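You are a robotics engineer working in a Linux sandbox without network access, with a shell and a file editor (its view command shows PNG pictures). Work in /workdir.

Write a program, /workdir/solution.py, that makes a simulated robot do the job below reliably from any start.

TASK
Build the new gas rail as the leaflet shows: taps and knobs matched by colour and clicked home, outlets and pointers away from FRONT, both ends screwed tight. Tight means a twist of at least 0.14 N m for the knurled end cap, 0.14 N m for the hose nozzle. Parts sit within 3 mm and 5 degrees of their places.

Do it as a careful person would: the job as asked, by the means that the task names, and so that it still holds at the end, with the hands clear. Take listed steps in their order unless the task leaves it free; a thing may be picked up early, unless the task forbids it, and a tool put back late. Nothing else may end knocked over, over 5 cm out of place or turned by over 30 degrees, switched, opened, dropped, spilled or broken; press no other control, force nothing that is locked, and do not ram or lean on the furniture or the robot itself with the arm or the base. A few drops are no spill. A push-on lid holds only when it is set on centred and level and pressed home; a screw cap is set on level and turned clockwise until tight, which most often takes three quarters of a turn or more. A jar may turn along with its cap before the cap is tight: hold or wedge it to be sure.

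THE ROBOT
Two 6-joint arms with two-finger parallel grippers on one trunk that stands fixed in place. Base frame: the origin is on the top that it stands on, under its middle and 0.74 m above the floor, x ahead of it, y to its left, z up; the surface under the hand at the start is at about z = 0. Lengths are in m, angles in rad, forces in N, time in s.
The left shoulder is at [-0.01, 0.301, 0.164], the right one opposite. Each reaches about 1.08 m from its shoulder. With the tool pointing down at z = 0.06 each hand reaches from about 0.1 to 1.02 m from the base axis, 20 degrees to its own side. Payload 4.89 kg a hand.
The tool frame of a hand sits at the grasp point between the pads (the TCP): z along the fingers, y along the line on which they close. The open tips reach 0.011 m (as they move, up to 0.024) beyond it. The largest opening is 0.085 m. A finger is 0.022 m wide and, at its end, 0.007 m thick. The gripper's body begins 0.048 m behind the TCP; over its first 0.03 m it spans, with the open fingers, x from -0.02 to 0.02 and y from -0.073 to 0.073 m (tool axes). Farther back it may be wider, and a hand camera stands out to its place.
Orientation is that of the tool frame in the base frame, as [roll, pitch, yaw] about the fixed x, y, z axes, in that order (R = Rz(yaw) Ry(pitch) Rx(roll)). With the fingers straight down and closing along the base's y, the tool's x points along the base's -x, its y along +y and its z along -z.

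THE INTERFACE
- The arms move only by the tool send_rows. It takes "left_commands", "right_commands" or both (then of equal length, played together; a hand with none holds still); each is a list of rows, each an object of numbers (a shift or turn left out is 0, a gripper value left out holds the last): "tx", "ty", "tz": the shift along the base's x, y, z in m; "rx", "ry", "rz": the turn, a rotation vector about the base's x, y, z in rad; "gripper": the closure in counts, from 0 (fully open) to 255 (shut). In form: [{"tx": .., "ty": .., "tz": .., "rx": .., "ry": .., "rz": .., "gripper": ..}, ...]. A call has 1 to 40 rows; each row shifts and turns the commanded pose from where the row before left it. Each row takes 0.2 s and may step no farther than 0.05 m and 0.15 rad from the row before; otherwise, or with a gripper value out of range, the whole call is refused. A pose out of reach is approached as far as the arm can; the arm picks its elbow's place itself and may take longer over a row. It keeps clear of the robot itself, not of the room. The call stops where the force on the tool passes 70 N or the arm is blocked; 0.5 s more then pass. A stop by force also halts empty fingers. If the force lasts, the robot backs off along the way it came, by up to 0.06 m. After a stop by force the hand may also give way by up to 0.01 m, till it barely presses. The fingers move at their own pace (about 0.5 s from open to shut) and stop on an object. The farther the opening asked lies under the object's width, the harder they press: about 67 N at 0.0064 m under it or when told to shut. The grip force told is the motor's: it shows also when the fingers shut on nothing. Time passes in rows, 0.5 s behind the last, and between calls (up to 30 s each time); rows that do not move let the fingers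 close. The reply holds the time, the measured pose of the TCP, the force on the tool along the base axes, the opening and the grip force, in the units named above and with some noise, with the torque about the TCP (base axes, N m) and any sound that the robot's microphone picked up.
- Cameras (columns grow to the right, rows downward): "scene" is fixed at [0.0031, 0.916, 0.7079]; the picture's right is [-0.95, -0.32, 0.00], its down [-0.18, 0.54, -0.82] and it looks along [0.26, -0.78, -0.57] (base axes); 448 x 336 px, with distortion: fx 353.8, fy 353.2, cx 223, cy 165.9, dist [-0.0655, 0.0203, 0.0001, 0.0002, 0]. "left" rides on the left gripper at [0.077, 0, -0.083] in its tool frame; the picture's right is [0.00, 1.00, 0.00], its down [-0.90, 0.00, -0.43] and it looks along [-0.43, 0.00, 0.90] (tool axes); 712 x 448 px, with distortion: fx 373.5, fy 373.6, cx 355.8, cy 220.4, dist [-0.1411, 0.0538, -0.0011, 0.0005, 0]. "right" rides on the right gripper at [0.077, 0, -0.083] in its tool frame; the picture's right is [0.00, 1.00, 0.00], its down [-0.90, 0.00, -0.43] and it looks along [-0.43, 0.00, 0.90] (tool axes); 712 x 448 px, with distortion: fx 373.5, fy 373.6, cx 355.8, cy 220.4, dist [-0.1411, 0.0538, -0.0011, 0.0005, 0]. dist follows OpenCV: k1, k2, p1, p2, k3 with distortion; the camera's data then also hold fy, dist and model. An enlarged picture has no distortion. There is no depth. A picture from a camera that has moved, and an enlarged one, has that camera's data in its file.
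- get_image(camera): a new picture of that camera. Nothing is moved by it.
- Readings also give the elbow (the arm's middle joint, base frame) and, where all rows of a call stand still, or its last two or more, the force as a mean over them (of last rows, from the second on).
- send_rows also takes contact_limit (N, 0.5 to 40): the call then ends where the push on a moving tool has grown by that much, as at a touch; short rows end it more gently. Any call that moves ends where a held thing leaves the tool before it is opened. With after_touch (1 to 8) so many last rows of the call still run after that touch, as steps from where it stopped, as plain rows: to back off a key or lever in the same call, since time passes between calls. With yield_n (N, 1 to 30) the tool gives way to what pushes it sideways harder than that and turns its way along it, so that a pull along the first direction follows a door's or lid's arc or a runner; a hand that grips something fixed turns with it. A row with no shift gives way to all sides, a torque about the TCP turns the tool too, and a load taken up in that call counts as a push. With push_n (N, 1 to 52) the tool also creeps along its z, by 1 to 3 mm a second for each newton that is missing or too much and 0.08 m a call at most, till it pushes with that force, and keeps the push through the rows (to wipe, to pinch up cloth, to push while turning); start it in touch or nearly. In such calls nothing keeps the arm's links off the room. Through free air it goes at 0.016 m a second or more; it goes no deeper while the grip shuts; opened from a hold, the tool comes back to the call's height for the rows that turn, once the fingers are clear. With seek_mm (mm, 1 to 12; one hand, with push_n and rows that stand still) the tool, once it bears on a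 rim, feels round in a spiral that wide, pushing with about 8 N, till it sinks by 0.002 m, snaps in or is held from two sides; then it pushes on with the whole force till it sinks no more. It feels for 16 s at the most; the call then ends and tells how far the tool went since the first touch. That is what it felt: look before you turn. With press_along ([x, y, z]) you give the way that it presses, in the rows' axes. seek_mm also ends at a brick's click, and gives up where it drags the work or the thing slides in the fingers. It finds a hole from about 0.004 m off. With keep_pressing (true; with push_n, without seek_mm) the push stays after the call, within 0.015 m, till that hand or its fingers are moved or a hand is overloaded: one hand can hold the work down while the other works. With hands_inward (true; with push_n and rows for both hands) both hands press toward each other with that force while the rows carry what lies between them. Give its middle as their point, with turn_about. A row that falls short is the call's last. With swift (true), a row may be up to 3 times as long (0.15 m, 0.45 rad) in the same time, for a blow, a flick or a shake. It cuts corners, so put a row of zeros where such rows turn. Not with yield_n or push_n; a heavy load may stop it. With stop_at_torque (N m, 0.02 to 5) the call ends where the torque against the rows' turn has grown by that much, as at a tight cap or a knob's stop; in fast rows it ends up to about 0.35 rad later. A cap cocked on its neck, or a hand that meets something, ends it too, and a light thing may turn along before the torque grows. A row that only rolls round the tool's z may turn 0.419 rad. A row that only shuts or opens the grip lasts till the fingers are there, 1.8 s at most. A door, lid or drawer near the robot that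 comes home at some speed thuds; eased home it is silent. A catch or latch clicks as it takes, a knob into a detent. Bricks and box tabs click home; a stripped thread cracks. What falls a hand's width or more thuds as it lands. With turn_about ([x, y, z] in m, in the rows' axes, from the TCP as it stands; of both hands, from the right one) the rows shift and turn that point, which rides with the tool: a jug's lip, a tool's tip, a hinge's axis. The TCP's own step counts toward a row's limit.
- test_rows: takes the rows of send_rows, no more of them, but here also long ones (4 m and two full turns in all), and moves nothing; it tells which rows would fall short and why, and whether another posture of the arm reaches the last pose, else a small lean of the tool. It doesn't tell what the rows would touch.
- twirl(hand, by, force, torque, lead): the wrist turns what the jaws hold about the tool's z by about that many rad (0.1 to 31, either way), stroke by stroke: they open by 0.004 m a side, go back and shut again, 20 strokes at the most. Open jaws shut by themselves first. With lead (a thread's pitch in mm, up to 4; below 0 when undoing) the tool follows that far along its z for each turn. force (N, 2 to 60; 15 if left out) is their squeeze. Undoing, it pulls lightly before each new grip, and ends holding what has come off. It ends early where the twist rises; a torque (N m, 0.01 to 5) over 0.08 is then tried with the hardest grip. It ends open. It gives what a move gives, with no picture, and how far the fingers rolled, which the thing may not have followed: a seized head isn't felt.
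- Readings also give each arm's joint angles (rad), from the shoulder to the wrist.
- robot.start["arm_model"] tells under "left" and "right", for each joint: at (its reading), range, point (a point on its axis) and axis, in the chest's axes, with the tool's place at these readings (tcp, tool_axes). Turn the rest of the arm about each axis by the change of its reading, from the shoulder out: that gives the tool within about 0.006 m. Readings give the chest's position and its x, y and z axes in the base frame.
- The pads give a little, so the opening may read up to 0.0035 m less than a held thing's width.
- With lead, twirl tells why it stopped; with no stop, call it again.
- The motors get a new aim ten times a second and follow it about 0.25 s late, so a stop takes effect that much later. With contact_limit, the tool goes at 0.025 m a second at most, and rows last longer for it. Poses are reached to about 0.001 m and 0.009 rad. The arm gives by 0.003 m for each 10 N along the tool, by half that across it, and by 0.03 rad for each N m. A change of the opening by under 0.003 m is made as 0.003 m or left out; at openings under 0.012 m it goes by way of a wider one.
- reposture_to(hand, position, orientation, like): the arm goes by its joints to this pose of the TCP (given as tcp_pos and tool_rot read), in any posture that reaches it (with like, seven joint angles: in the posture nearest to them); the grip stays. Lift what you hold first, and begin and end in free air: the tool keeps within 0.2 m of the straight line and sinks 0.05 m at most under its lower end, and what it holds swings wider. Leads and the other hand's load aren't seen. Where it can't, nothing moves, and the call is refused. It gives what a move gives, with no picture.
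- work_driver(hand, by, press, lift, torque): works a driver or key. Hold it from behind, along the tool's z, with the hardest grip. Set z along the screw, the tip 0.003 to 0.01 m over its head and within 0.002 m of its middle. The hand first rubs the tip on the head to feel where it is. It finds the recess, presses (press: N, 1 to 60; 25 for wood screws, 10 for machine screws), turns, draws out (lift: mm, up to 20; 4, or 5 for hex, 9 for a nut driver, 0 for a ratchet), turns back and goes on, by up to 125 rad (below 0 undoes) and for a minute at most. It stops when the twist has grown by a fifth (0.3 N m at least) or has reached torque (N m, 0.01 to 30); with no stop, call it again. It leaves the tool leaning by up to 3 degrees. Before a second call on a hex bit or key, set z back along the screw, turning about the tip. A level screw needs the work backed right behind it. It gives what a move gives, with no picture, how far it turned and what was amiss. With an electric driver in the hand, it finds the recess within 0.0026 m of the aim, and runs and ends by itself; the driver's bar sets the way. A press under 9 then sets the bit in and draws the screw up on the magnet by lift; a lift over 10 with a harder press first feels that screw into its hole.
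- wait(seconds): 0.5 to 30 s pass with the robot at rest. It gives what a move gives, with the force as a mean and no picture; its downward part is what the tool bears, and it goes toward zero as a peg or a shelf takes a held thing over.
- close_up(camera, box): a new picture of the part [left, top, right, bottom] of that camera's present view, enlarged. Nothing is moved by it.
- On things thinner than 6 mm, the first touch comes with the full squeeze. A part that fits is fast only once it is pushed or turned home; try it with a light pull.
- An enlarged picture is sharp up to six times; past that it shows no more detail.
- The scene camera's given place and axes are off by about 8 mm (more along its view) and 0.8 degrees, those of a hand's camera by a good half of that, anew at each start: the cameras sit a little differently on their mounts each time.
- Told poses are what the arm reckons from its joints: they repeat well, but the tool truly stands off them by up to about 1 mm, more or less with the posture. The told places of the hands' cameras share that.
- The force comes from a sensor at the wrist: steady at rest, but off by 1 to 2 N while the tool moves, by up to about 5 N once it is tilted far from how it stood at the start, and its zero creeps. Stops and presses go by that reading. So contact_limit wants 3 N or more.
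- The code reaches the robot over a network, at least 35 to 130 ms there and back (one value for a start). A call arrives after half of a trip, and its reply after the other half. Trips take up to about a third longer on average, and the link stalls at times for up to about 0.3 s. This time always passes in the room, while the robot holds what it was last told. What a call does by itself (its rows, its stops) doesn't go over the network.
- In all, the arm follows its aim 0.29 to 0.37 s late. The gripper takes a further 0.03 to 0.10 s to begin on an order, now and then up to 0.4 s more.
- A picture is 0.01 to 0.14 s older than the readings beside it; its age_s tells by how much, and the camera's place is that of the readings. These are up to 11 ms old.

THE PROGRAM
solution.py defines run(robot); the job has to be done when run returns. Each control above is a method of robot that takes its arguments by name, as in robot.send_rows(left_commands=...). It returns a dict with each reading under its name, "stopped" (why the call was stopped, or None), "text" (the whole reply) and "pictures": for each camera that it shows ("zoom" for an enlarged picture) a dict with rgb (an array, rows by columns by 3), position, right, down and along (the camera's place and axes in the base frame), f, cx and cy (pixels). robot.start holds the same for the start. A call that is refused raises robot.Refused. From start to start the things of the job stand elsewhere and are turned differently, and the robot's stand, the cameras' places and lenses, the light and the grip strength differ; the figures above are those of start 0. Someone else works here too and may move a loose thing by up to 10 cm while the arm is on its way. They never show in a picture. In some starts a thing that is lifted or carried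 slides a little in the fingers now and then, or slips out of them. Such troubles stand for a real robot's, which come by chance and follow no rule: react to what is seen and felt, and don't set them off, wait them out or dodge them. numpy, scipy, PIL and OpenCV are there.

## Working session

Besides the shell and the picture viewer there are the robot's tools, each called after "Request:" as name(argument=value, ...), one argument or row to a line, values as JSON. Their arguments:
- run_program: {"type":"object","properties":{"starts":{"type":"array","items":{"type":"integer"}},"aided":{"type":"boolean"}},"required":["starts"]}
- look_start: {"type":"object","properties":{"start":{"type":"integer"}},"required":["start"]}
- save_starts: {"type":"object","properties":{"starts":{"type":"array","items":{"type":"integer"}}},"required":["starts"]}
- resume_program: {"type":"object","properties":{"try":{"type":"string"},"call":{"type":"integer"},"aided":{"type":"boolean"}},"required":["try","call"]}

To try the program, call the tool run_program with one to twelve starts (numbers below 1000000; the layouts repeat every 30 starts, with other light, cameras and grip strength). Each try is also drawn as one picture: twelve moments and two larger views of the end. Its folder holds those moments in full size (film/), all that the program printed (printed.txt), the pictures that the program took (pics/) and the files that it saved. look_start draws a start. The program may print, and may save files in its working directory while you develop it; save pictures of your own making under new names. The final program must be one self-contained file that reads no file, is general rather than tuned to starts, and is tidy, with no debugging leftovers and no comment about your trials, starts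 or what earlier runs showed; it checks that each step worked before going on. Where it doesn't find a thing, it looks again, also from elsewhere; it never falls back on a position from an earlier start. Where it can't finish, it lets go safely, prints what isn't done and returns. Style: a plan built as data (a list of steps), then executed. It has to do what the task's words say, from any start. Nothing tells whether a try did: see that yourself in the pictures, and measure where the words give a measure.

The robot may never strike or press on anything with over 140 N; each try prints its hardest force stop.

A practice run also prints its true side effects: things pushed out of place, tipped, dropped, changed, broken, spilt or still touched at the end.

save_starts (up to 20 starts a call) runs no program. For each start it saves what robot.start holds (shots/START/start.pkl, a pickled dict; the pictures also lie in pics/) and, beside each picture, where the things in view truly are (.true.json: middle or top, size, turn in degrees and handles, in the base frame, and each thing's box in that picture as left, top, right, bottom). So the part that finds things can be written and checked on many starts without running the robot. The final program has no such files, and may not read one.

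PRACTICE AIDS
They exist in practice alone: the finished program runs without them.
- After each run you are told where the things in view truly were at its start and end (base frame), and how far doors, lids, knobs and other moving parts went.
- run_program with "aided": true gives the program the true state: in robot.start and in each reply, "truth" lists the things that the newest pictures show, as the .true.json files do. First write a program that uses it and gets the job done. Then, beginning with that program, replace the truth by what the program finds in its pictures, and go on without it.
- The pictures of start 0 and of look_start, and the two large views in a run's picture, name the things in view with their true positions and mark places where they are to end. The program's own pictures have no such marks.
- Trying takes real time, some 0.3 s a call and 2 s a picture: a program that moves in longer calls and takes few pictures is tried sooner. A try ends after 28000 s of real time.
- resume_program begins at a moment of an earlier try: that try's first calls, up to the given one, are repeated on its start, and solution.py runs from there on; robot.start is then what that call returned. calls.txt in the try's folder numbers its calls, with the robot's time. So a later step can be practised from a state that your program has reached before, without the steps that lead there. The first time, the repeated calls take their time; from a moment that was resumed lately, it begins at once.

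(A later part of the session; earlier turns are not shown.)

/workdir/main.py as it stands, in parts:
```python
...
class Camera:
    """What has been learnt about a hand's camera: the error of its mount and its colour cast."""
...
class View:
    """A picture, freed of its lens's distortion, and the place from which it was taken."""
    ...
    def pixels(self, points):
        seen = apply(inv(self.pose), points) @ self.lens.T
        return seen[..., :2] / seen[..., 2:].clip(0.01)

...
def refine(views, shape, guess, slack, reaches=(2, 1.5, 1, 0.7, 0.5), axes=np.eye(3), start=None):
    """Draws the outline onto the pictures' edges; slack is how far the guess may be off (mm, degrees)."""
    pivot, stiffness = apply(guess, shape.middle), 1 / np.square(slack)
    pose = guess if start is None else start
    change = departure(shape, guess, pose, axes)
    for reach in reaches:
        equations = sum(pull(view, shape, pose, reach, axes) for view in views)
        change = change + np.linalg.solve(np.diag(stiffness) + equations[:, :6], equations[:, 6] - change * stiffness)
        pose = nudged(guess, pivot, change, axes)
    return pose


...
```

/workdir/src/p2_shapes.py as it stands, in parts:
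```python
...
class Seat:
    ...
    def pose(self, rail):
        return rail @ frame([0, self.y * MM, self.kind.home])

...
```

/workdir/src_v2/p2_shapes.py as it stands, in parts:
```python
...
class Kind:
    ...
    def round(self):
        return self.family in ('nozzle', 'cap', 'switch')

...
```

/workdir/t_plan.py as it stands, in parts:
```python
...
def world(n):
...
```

```bash
cd /workdir; cat t_plan.py; ls shots | head -50; for d in runs/01[5-9]_* runs/02*; do echo -n "$d "; sed -n 2,4p $d/log.txt | grep " \. " | awk '{printf "%s | ", $0}' | cut -c1-220; echo; done | head -70
```

```text
import os; os.environ['OMP_NUM_THREADS']='1'
from main import *
import pickle,time,sys,re
np.set_printoptions(precision=2,suppress=True,linewidth=170)
L={int(b.split()[0]):[(m[0].strip(),np.array(eval(m[1])),m[2],m[3]) for m in re.findall(r'([a-z \-]+) (\[[^\]]+\]) y(\S+) t(\w+)',b.split('\n')[1])] for b in open('layouts.txt').read().split('== ')[1:]}
class Fake:
    class Refused(Exception): pass
    def __init__(s,n): s.start=pickle.load(open(f'shots/{n}/start.pkl','rb'))
    def test_rows(s,**k): return {'text':'ok'}
def world(n):
    job=Job(Fake(n)); T=L[n]
    M=[t[1] for t in T if 'manifold' in t[0] or 'board' in t[0]]
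    M=M[0] if M else [t[1] for t in T if 'large tap' in t[0]][0]-[-.09,.258,0]
    job.rail=job.board=frame([M[0],M[1],0]); job.arm=job.arms['left']; job.use=lambda a:setattr(job,'arm',a)
    for name,c,yaw,tilt in T:
        col=dict(small='blue',medium='green',large='white').get(name.split()[0])
        k=NOZZLE if 'nozzle' in name else CAP if 'cap' in name else SWITCH if 'switch' in name else TAPS[col] if name.endswith(' tap') else KNOBS[col] if 'knob' in name else None
        if k is None: continue
        yaw=float(yaw)*DEG; t=float(tilt)*DEG
        if k.round: R=turn(Z*(yaw+YAW0 if k is not SWITCH or t>1.4 else np.pi))@turn(Y*t)
        else: R=turn(Z*(yaw+np.pi/2))
        mid=dict(nozzle=[0,0,24.5],cap=[0,0,11],switch=[0,0,5.5],tap=[8,0,18.5],knob=[0,0,13.5])[k.family]
        job.loose.append(Thing(k,frame(c-R@np.array(mid)*MM,R)))
    return job,M
YAW0=0
if __name__=='__main__':
  YAW0=float(sys.argv[1])*DEG
  for n in map(int,sys.argv[2:]):
    job,M=world(n); out=[]; t0=time.time()
    for st in PLAN[2:]:
        seat=st.subject; th=[t for t in job.loose if t.kind is seat.kind]
        if not th: continue
        th=th[0]
        try:
            g=job.choose(th,seat,job.arms.values()); dest='' if g.stopover is None else 'UP' if len(g.stopover)==24 else 'TILT' if len(g.stopover)>100 else 'LIE'
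            lean=angle(g.tool[:3,2],-Z)/DEG; sl=slant(g.load.pose)/DEG
            if lean>1 or g.cost>1.3 or dest or g.opening-g.width<.01: out.append(f"{seat.kind.family}:{g.arm.side[0]} c{g.cost:.1f} l{lean:.0f} s{sl:.0f}{'v' if g.load.pose[0,2]<-.25 else ''} g{(g.opening-g.width)*1e3:.0f} {dest}")
        except Setback as e: out.append('FAIL '+str(e))
        job.loose.remove(th); job.filled.append(seat)
    print(n,round(time.time()-t0),' | '.join(out),flush=True)
0
1
10
11
12
13
14
15
16
17
18
19
2
20
21
22
23
24
25
26
27
28
29
3
4
5
6
7
8
9
runs/015_start2    3.4 #1   . l 13 [-229.2  107.2  260. ] 0.00 0  -> [300.2 293.7 620. ] F [0.2, 0.2, 0.1] Tz 0.01 w 0.0851 0.1 q -0.031   |    6.6 #2   . r 12 [-10.5 327.8  42.8] 0.44 0  -> [464.1  30.  362.3] F [1.0, 0.2, -0.9] Tz -0.

runs/016_start0    3.9 #2   . l 15 [-174.9  271.1  322.8] 0.00 0  -> [299.5 293.2 619.1] F [0.8 0.4 0.1] Tz -0.01 w 85.2 0 q -0.03   |    7.5 #4   . r 14 [-96.4 424.7  -2.3] 0.45 0  -> [463.2  29.6 362.7] F [ 0.  -1.  -0.8] Tz -0.05 w 8

runs/016_start19    3.2 #2   . l 12 [-229.2  106.7  250.1] 0.00 0  -> [300.2 293.6 620. ] F [-0.1 -0.1 -0.7] Tz -0.01 w 85.3 0 q -0.03   |    6.4 #4   . r 12 [ -7.6 334.9  69.9] 0.45 0  -> [462.8  30.4 363.2] F [-0.9 -0.6 -0.1] Tz -0.03 

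runs/016_start2    3.4 #2   . l 13 [-229.2  107.2  260. ] 0.00 0  -> [300.1 293.6 619.8] F [0.2 0.4 0.3] Tz 0.0 w 85.1 0 q -0.03   |    6.6 #4   . r 12 [-10.5 327.8  42.8] 0.44 0  -> [463.9  30.  362.4] F [ 1.4  0.4 -0.5] Tz -0.02 w 85.

runs/016_start5    3.8 #2   . l 15 [-173.4  259.3  320. ] 0.00 0  -> [299.7 293.3 619.6] F [-0.1  0.2  0.3] Tz 0.0 w 85.3 0 q -0.03   |    7.8 #4   . r 16 [-10.3 479.6  56.9] 0.45 0  -> [462.8  30.2 363.7] F [ 0.3 -0.5  0.7] Tz -0.02 w 

runs/017_start10    3.7 #2   . l 14 [-246.4  169.1  277.7] 0.00 0  -> [300.1 293.9 620. ] F [ 0.1  0.1 -0.2] Tz -0.02 w 85.3 0 q -0.04   |    7.8 #4   . r 16 [-172.6  451.9   65.5] 0.45 0  -> [464.5  31.  362.6] F [ 1.  -2.   0.1] Tz -0.

runs/017_start13    3.6 #2   . l 14 [-292.3  -34.8  323.4] 0.00 0  -> [299.4 294.  620.1] F [ 0.5 -0.1 -0.2] Tz 0.01 w 85.3 0 q -0.03   |    6.5 #4   . r 11 [-33.5 288.   19.7] 0.44 0  -> [463.7  30.1 363. ] F [ 0.1 -0.1 -0.5] Tz -0.01 w

runs/017_start15    4.4 #2   . l 18 [-85.6 342.  301. ] 0.00 0  -> [299.5 293.4 620. ] F [ 0.1 -0.2 -0.5] Tz 0.0 w 85.2 0 q -0.03   |    8.9 #4   . r 19 [ -3.2 510.5  20.3] 0.45 0  -> [464.   29.4 363.3] F [ 0.7  0.2 -0.4] Tz 0.0 w 85.2 

runs/017_start17    3.9 #2   . l 15 [-325.3   52.6  315.6] 0.00 0  -> [300.2 294.3 619.7] F [0.3 0.1 0.3] Tz 0.01 w 85.2 0 q -0.03   |    7.4 #4   . r 13 [-139.8  353.1   47.5] 0.45 0  -> [463.4  29.1 362.5] F [-0.1  0.  -0.3] Tz -0.01 w

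runs/017_start19    3.2 #2   . l 12 [-229.2  106.7  250.1] 0.00 0  -> [299.9 293.5 619.9] F [ 0.1 -0.2 -0.6] Tz -0.01 w 85.3 0 q -0.03   |    6.4 #4   . r 12 [ -7.6 334.9  69.9] 0.45 0  -> [463.4  30.  362.9] F [-0.8 -0.4 -0.6] Tz -0.03 

runs/017_start20    3.8 #2   . l 15 [-253.3  201.8  334.6] 0.00 0  -> [299.8 293.2 619.8] F [ 0.9 -0.1  1.3] Tz -0.01 w 85.1 0 q -0.03   |    7.5 #4   . r 15 [-102.7  452.4   91.3] 0.45 0  -> [463.9  29.2 362.7] F [-0.6 -1.7 -1.3] Tz -0.

runs/017_start21    4.2 #2   . l 17 [-261.   307.1  310.8] 0.00 0  -> [299.8 293.7 620.2] F [ 0.5  0.  -0.1] Tz -0.02 w 85.1 0 q -0.03   |   11.9 #4   . r 35 [171.3 798.4  24.9] 0.45 0  -> [462.9  30.2 363.5] F [ 0.3  0.4 -0.8] Tz 0.03 w

runs/017_start25    3.8 #2   . l 15 [-87.7 317.5 241.6] 0.00 0  -> [299.9 292.9 620.1] F [-0.3 -0.3  0. ] Tz -0.01 w 85.2 0 q -0.03   |    7.6 #4   . r 15 [-10.9 424.5  76.8] 0.44 0  -> [463.6  30.4 362.7] F [ 0.4  0.5 -0.1] Tz 0.02 w 85

runs/017_start26    4.1 #2   . l 16 [-174.7  313.8  331.4] 0.00 0  -> [299.4 293.8 620.3] F [0.7 0.7 0.3] Tz 0.01 w 85.3 0 q -0.03   |    9.1 #4   . r 21 [ 72.  519.2  -2.6] 0.45 0  -> [464.6  30.3 362.1] F [ 0.7 -1.1  0.1] Tz -0.04 w 85

runs/017_start3    3.9 #2   . l 15 [-258.9  244.4  297. ] 0.00 0  -> [299.6 294.  619.7] F [0.5 0.1 1.1] Tz -0.01 w 85.1 0 q -0.03   |    7.9 #4   . r 16 [-34.  437.7  -9. ] 0.45 0  -> [464.   29.1 362.2] F [ 0.3 -0.3 -0.7] Tz -0.07 w 8

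runs/017_start7    4.0 #2   . l 16 [-261.1  260.6  347.4] 0.00 0  -> [299.8 293.8 619.1] F [ 1.  -0.6 -0.1] Tz 0.0 w 85.1 0 q -0.03   |    8.4 #4   . r 18 [-71.8 510.   52.8] 0.45 0  -> [464.3  30.6 363.1] F [ 0.3 -0.1  0.2] Tz 0.01 w 8

runs/017_start9    4.7 #2   . l 19 [-83.9 353.6 307. ] 0.00 0  -> [299.5 293.5 620. ] F [ 0.2  0.1 -0.3] Tz 0.0 w 85.1 0 q -0.03   |   10.3 #4   . r 24 [ 61.9 584.7  26. ] 0.45 0  -> [463.3  29.1 363.4] F [-0.7  0.4 -1.3] Tz 0.02 w 85.1

runs/018_start1    3.8 #2   . l 15 [-88.9 309.  261.1] 0.00 0  -> [299.7 293.9 619.3] F [ 0.5 -0.6  0. ] Tz 0.0 w 85.2 0 q -0.03   |    9.4 #4   . r 24 [-39.3 636.   55.5] 0.45 0  -> [463.7  29.8 361.9] F [-0.7  0.7  0. ] Tz 0.05 w 85.2

runs/018_start11    3.9 #2   . l 15 [-313.9   48.5  317.2] 0.00 0  -> [299.8 293.7 620.4] F [ 0.5 -0.1  0. ] Tz -0.01 w 85.2 0 q -0.03   |    7.3 #4   . r 13 [-138.6  343.1   19.5] 0.44 0  -> [463.9  29.9 362.8] F [ 0.2  0.5 -1.2] Tz 0.0

runs/018_start12    4.0 #2   . l 16 [-340.8  200.9  334.3] 0.00 0  -> [299.8 294.4 619.5] F [0.  0.1 0. ] Tz -0.01 w 85.3 0 q -0.04   |    7.9 #4   . r 16 [-46.  462.8  -3.4] 0.44 0  -> [464.7  30.7 362.1] F [0.2 0.1 1.4] Tz -0.01 w 85.3

runs/018_start14    4.1 #2   . l 16 [-88.4 292.3 249.3] 0.00 0  -> [299.9 293.6 620. ] F [ 0.3 -0.7  0.2] Tz -0.01 w 85.1 0 q -0.03   |    9.3 #4   . r 21 [ -3.7 570.9  86.4] 0.45 0  -> [463.4  30.3 364.1] F [ 0.4 -0.8 -0.1] Tz -0.08 w 8

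runs/018_start16    3.8 #2   . l 15 [-251.1  189.4  323.5] 0.00 0  -> [299.7 294.1 619.8] F [-0.1 -0.4 -0.3] Tz -0.01 w 85.1 0 q -0.04   |    7.5 #4   . r 15 [-158.4  433.8   80.8] 0.44 0  -> [463.5  29.9 363.8] F [2.  0.5 0. ] Tz 0.06 w

runs/018_start18    3.5 #2   . l 13 [-166.9  208.8  249.4] 0.00 0  -> [299.4 294.  619.5] F [ 0.4 -0.4 -0.2] Tz -0.01 w 85.1 0 q -0.03   |    7.6 #4   . r 16 [-139.   482.6   26.7] 0.45 0  -> [463.8  29.3 363. ] F [ 0.6 -0.3  0.2] Tz -0.

runs/018_start23    4.2 #2   . l 17 [-173.9  327.2  339.8] 0.00 0  -> [299.8 293.7 620.1] F [ 0.  -0.3 -0.2] Tz -0.01 w 85.3 0 q -0.03   |    9.0 #4   . r 20 [ 21.1 508.4  29.2] 0.44 0  -> [463.4  29.3 363.6] F [ 1.6  0.1 -0.7] Tz 0.02 w

runs/018_start4    3.8 #2   . l 15 [-256.5  225.   279.1] 0.00 0  -> [300.  294.1 619.7] F [ 0.1 -1.3  0.5] Tz -0.01 w 85.3 0 q -0.03   |    7.6 #4   . r 15 [-49.3 456.6  46.2] 0.45 0  -> [464.1  28.8 363.1] F [-0.3  0.   0.1] Tz 0.04 w

runs/018_start6    3.7 #2   . l 14 [-255.1  214.   260.2] 0.00 0  -> [299.8 293.6 619.9] F [ 0.3 -0.3 -0.4] Tz -0.02 w 85.1 0 q -0.04   |    7.5 #4   . r 14 [-28.4 405.5  81. ] 0.44 0  -> [463.4  29.4 362.9] F [0.5 0.9 0.3] Tz 0.03 w 85

runs/018_start8    3.7 #2   . l 14 [-244.   156.1  292.3] 0.00 0  -> [299.7 294.  619.6] F [-0.4 -0.2  0.6] Tz 0.0 w 85.3 0 q -0.03   |    7.5 #4   . r 14 [-97.2 410.7 -10.2] 0.45 0  -> [463.2  30.3 363.9] F [-1.1  0.3  0.5] Tz 0.04 w 8

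runs/019_start27    3.5 #2   . l 13 [-157.8 -136.3  296.3] 0.00 0  -> [299.8 294.  619.9] F [ 0.1  0.1 -0.2] Tz -0.02 w 85.3 0 q -0.03   |    8.7 #4   . r 22 [  3.  548.6  87.5] 0.45 0  -> [463.7  29.2 363.1] F [0.3 0.6 1.5] Tz 0.05 w 85

runs/019_start28    3.5 #2   . l 13 [-165.5  197.8  260.2] 0.00 0  -> [299.7 293.9 619.6] F [ 0.2  0.5 -0.8] Tz -0.01 w 85.2 0 q -0.03   |    7.2 #4   . r 14 [-85.  407.1  49.9] 0.45 0  -> [463.5  29.5 363.1] F [ 0.   0.3 -0.4] Tz 0.0 w 

runs/019_start29    4.0 #2   . l 16 [-85.9 340.5 273.7] 0.00 0  -> [299.5 293.9 619.7] F [0.8 0.4 0.1] Tz -0.01 w 85.1 0 q -0.04   |    8.5 #4   . r 19 [-65.4 550.   27.1] 0.45 0  -> [463.5  30.6 363.3] F [ 0.1 -0.7  0.3] Tz -0.02 w 85.1

runs/019_start32    3.4 #2   . l 13 [-240.4  141.5  272.3] 0.00 0  -> [300.  294.3 620.1] F [ 0.1 -0.3  0. ] Tz -0.01 w 85.3 0 q -0.03   |    6.8 #4   . r 13 [-65.  390.3  30.2] 0.45 0  -> [463.7  30.7 363. ] F [0.5 0.5 1.7] Tz 0.0 w 85.

runs/019_start43    3.2 #2   . l 12 [-207.6   54.1  283.5] 0.00 0  -> [299.9 294.5 620. ] F [-0.4 -0.5 -0.1] Tz -0.03 w 85.2 0 q -0.03   |    6.0 #4   . r 10 [-48.2 260.3  -0.2] 0.45 0  -> [463.3  30.7 362.9] F [ 0.1 -1.  -0.2] Tz -0.04 

runs/019_start49    3.9 #2   . l 15 [-246.9  168.8  333.4] 0.00 0  -> [299.8 293.5 620.6] F [ 0.3  0.  -0.2] Tz -0.01 w 85.3 0 q -0.03   |    7.1 #4   . r 12 [-143.   329.    28.2] 0.45 0  -> [462.7  29.4 362.7] F [-0.8 -1.1 -0.9] Tz -0.

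runs/020_start29    4.0 #2   . l 16 [-85.9 340.5 273.7] 0.00 0  -> [299.5 293.9 619.7] F [0.8 0.4 0.1] Tz -0.01 w 85.1 0 q -0.04   |    8.5 #4   . r 19 [-65.4 550.   27.1] 0.45 0  -> [463.5  30.6 363.3] F [ 0.1 -0.7  0.3] Tz -0.02 w 85.1

runs/020_start33    4.0 #2   . l 15 [-258.3  244.2  277.3] 0.00 0  -> [300.1 293.3 619.8] F [-0.6  0.1 -0.3] Tz 0.01 w 85.2 0 q -0.03   |    8.5 #4   . r 18 [-19.8 479.    7.4] 0.44 0  -> [464.3  29.1 362.6] F [1.6 0.  1.3] Tz 0.01 w 85.
```

```bash
cd /workdir; cat > t_wall.py <<'E'
from t_plan import *
from PIL import Image
ims=[]
for n in (21,0,5,13,16,10,2,27,8):
    job,M=world(n); st=job.arms['right'].robot.start
    p=st['pictures']['scene']; v=View(p,Camera()); im=np.ascontiguousarray(cv2.resize(p['rgb'],None,fx=1.3,fy=1.3))
    for x,c in ((.33,(255,0,0)),(.39,(0,255,0))):
        pts=np.array([[M[0]+x,M[1]+y,0] for y in np.linspace(-1,.7,60)])
        for u in v.pixels(pts)*1.3: cv2.circle(im,tuple(u.round().astype(int).tolist()),1,c,-1)
    cv2.putText(im,f'{n} {M[0]:.3f} {M[1]:.3f}',(5,20),0,.6,(0,0,255),2)
    ims.append(im)
Image.fromarray(np.vstack([np.hstack(ims[i:i+3]) for i in (0,3,6)])).save('v/a.png')
E
python t_wall.py
```

```text
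Traceback (most recent call last):
  File "/workdir/t_wall.py", line 5, in <module>
    job,M=world(n); st=job.arms['right'].robot.start
          ~~~~~^^^
  File "/workdir/t_plan.py", line 13, in world
    M=M[0] if M else [t[1] for t in T if 'large tap' in t[0]][0]-[-.09,.258,0]
                     ~~~~~~~~~~~~~~~~~~~~~~~~~~~~~~~~~~~~~~~~^^^
IndexError: list index out of range
```

View /workdir/v/a.png

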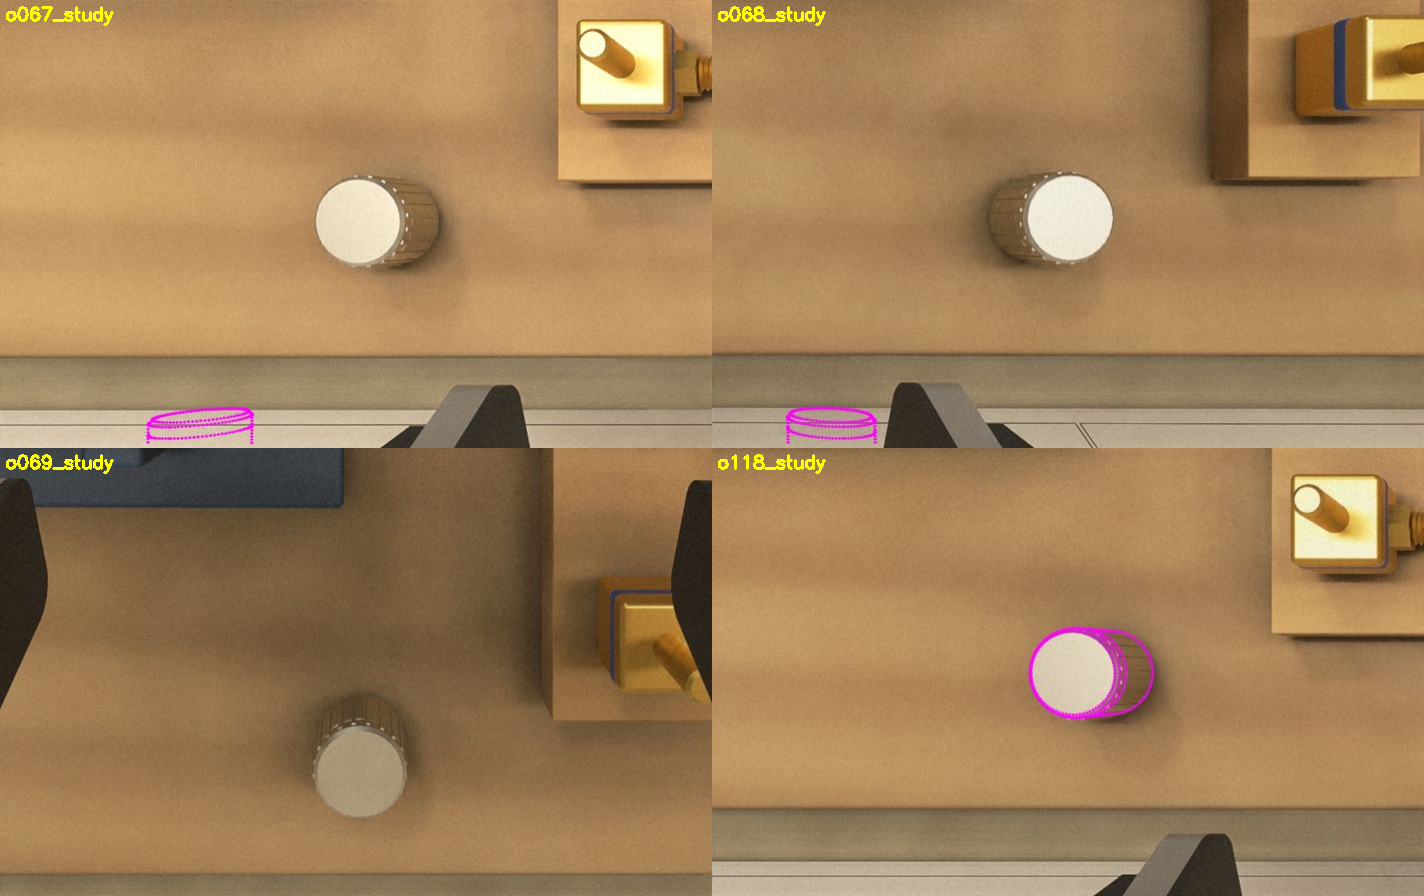

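```bash
cd /workdir; sed -i 's/for n in (21,0,5,13,16,10,2,27,8)/for n in (21,3,5,13,16,10,2,27,8)/' t_wall.py; python t_wall.py && echo ok
```

```text
Traceback (most recent call last):
  File "/workdir/t_wall.py", line 5, in <module>
    job,M=world(n); st=job.arms['right'].robot.start
          ~~~~~^^^
  File "/workdir/t_plan.py", line 13, in world
    M=M[0] if M else [t[1] for t in T if 'large tap' in t[0]][0]-[-.09,.258,0]
                     ~~~~~~~~~~~~~~~~~~~~~~~~~~~~~~~~~~~~~~~~^^^
IndexError: list index out of range
```

```bash
cd /workdir; python - <<'E'
from t_plan import *
for n in range(30):
    try:
        j,M=world(n); print(n,M[:2],j.arms['right'].pose[:3,3],j.arms['left'].pose[:3,3])
    except Exception as e: print(n,'x')
E
```

```text
0 [0.37 0.08] [ 0.56 -0.4   0.36] [0.47 0.02 0.3 ]
1 [0.32 0.03] [ 0.5  -0.61  0.31] [ 0.39 -0.01  0.36]
2 [0.32 0.08] [ 0.47 -0.3   0.32] [0.53 0.19 0.36]
3 [0.37 0.03] [ 0.5  -0.41  0.37] [0.56 0.05 0.32]
4 [0.37 0.08] [ 0.51 -0.43  0.32] [0.56 0.07 0.34]
5 [0.37 0.03] [ 0.47 -0.45  0.31] [0.47 0.03 0.3 ]
6 [0.37 0.08] [ 0.49 -0.38  0.28] [0.56 0.08 0.36]
7 [0.32 0.03] [ 0.54 -0.48  0.31] [0.56 0.03 0.27]
8 [0.37 0.13] [ 0.56 -0.38  0.37] [0.54 0.14 0.33]
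9 [ 0.32 -0.02] [ 0.4  -0.56  0.34] [ 0.38 -0.06  0.31]
10 [0.32 0.08] [ 0.64 -0.42  0.3 ] [0.55 0.12 0.34]
11 [0.37 0.13] [ 0.6  -0.31  0.34] [0.61 0.25 0.3 ]
12 [0.37 0.03] [ 0.51 -0.43  0.37] [0.64 0.09 0.29]
13 [0.32 0.13] [ 0.5  -0.26  0.34] [0.59 0.33 0.3 ]
14 [ 0.32 -0.02] [ 0.47 -0.54  0.28] [0.39 0.   0.37]
15 [0.37 0.03] [ 0.47 -0.48  0.34] [ 0.39 -0.05  0.32]
16 [0.37 0.03] [ 0.62 -0.4   0.28] [0.55 0.1  0.3 ]
17 [0.37 0.13] [ 0.6  -0.32  0.32] [0.62 0.24 0.3 ]
18 [0.37 0.03] [ 0.6  -0.45  0.34] [0.47 0.09 0.37]
19 [0.32 0.13] [ 0.47 -0.3   0.29] [0.53 0.19 0.37]
20 [0.37 0.03] [ 0.57 -0.42  0.27] [0.55 0.09 0.29]
21 [ 0.32 -0.07] [ 0.29 -0.77  0.34] [ 0.56 -0.01  0.31]
22 [0.32 0.13] [ 0.61 -0.33  0.32] [0.39 0.66 0.41]
23 [ 0.32 -0.02] [ 0.44 -0.48  0.33] [ 0.47 -0.03  0.28]
24 [0.37 0.13] [ 0.5  -0.25  0.38] [0.59 0.24 0.33]
25 [0.37 0.03] [ 0.47 -0.39  0.29] [ 0.39 -0.02  0.38]
26 [ 0.37 -0.07] [ 0.39 -0.49  0.37] [ 0.47 -0.02  0.29]
27 x
28 [0.37 0.03] [ 0.55 -0.38  0.31] [0.47 0.1  0.36]
29 [0.37 0.03] [ 0.53 -0.52  0.34] [ 0.39 -0.05  0.35]
```

```bash
cd /workdir; sed -i 's/for n in (21,3,5,13,16,10,2,27,8)/for n in (21,3,5,13,16,10,2,22,8)/' t_wall.py; python t_wall.py && echo ok
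```

```text
ok
```

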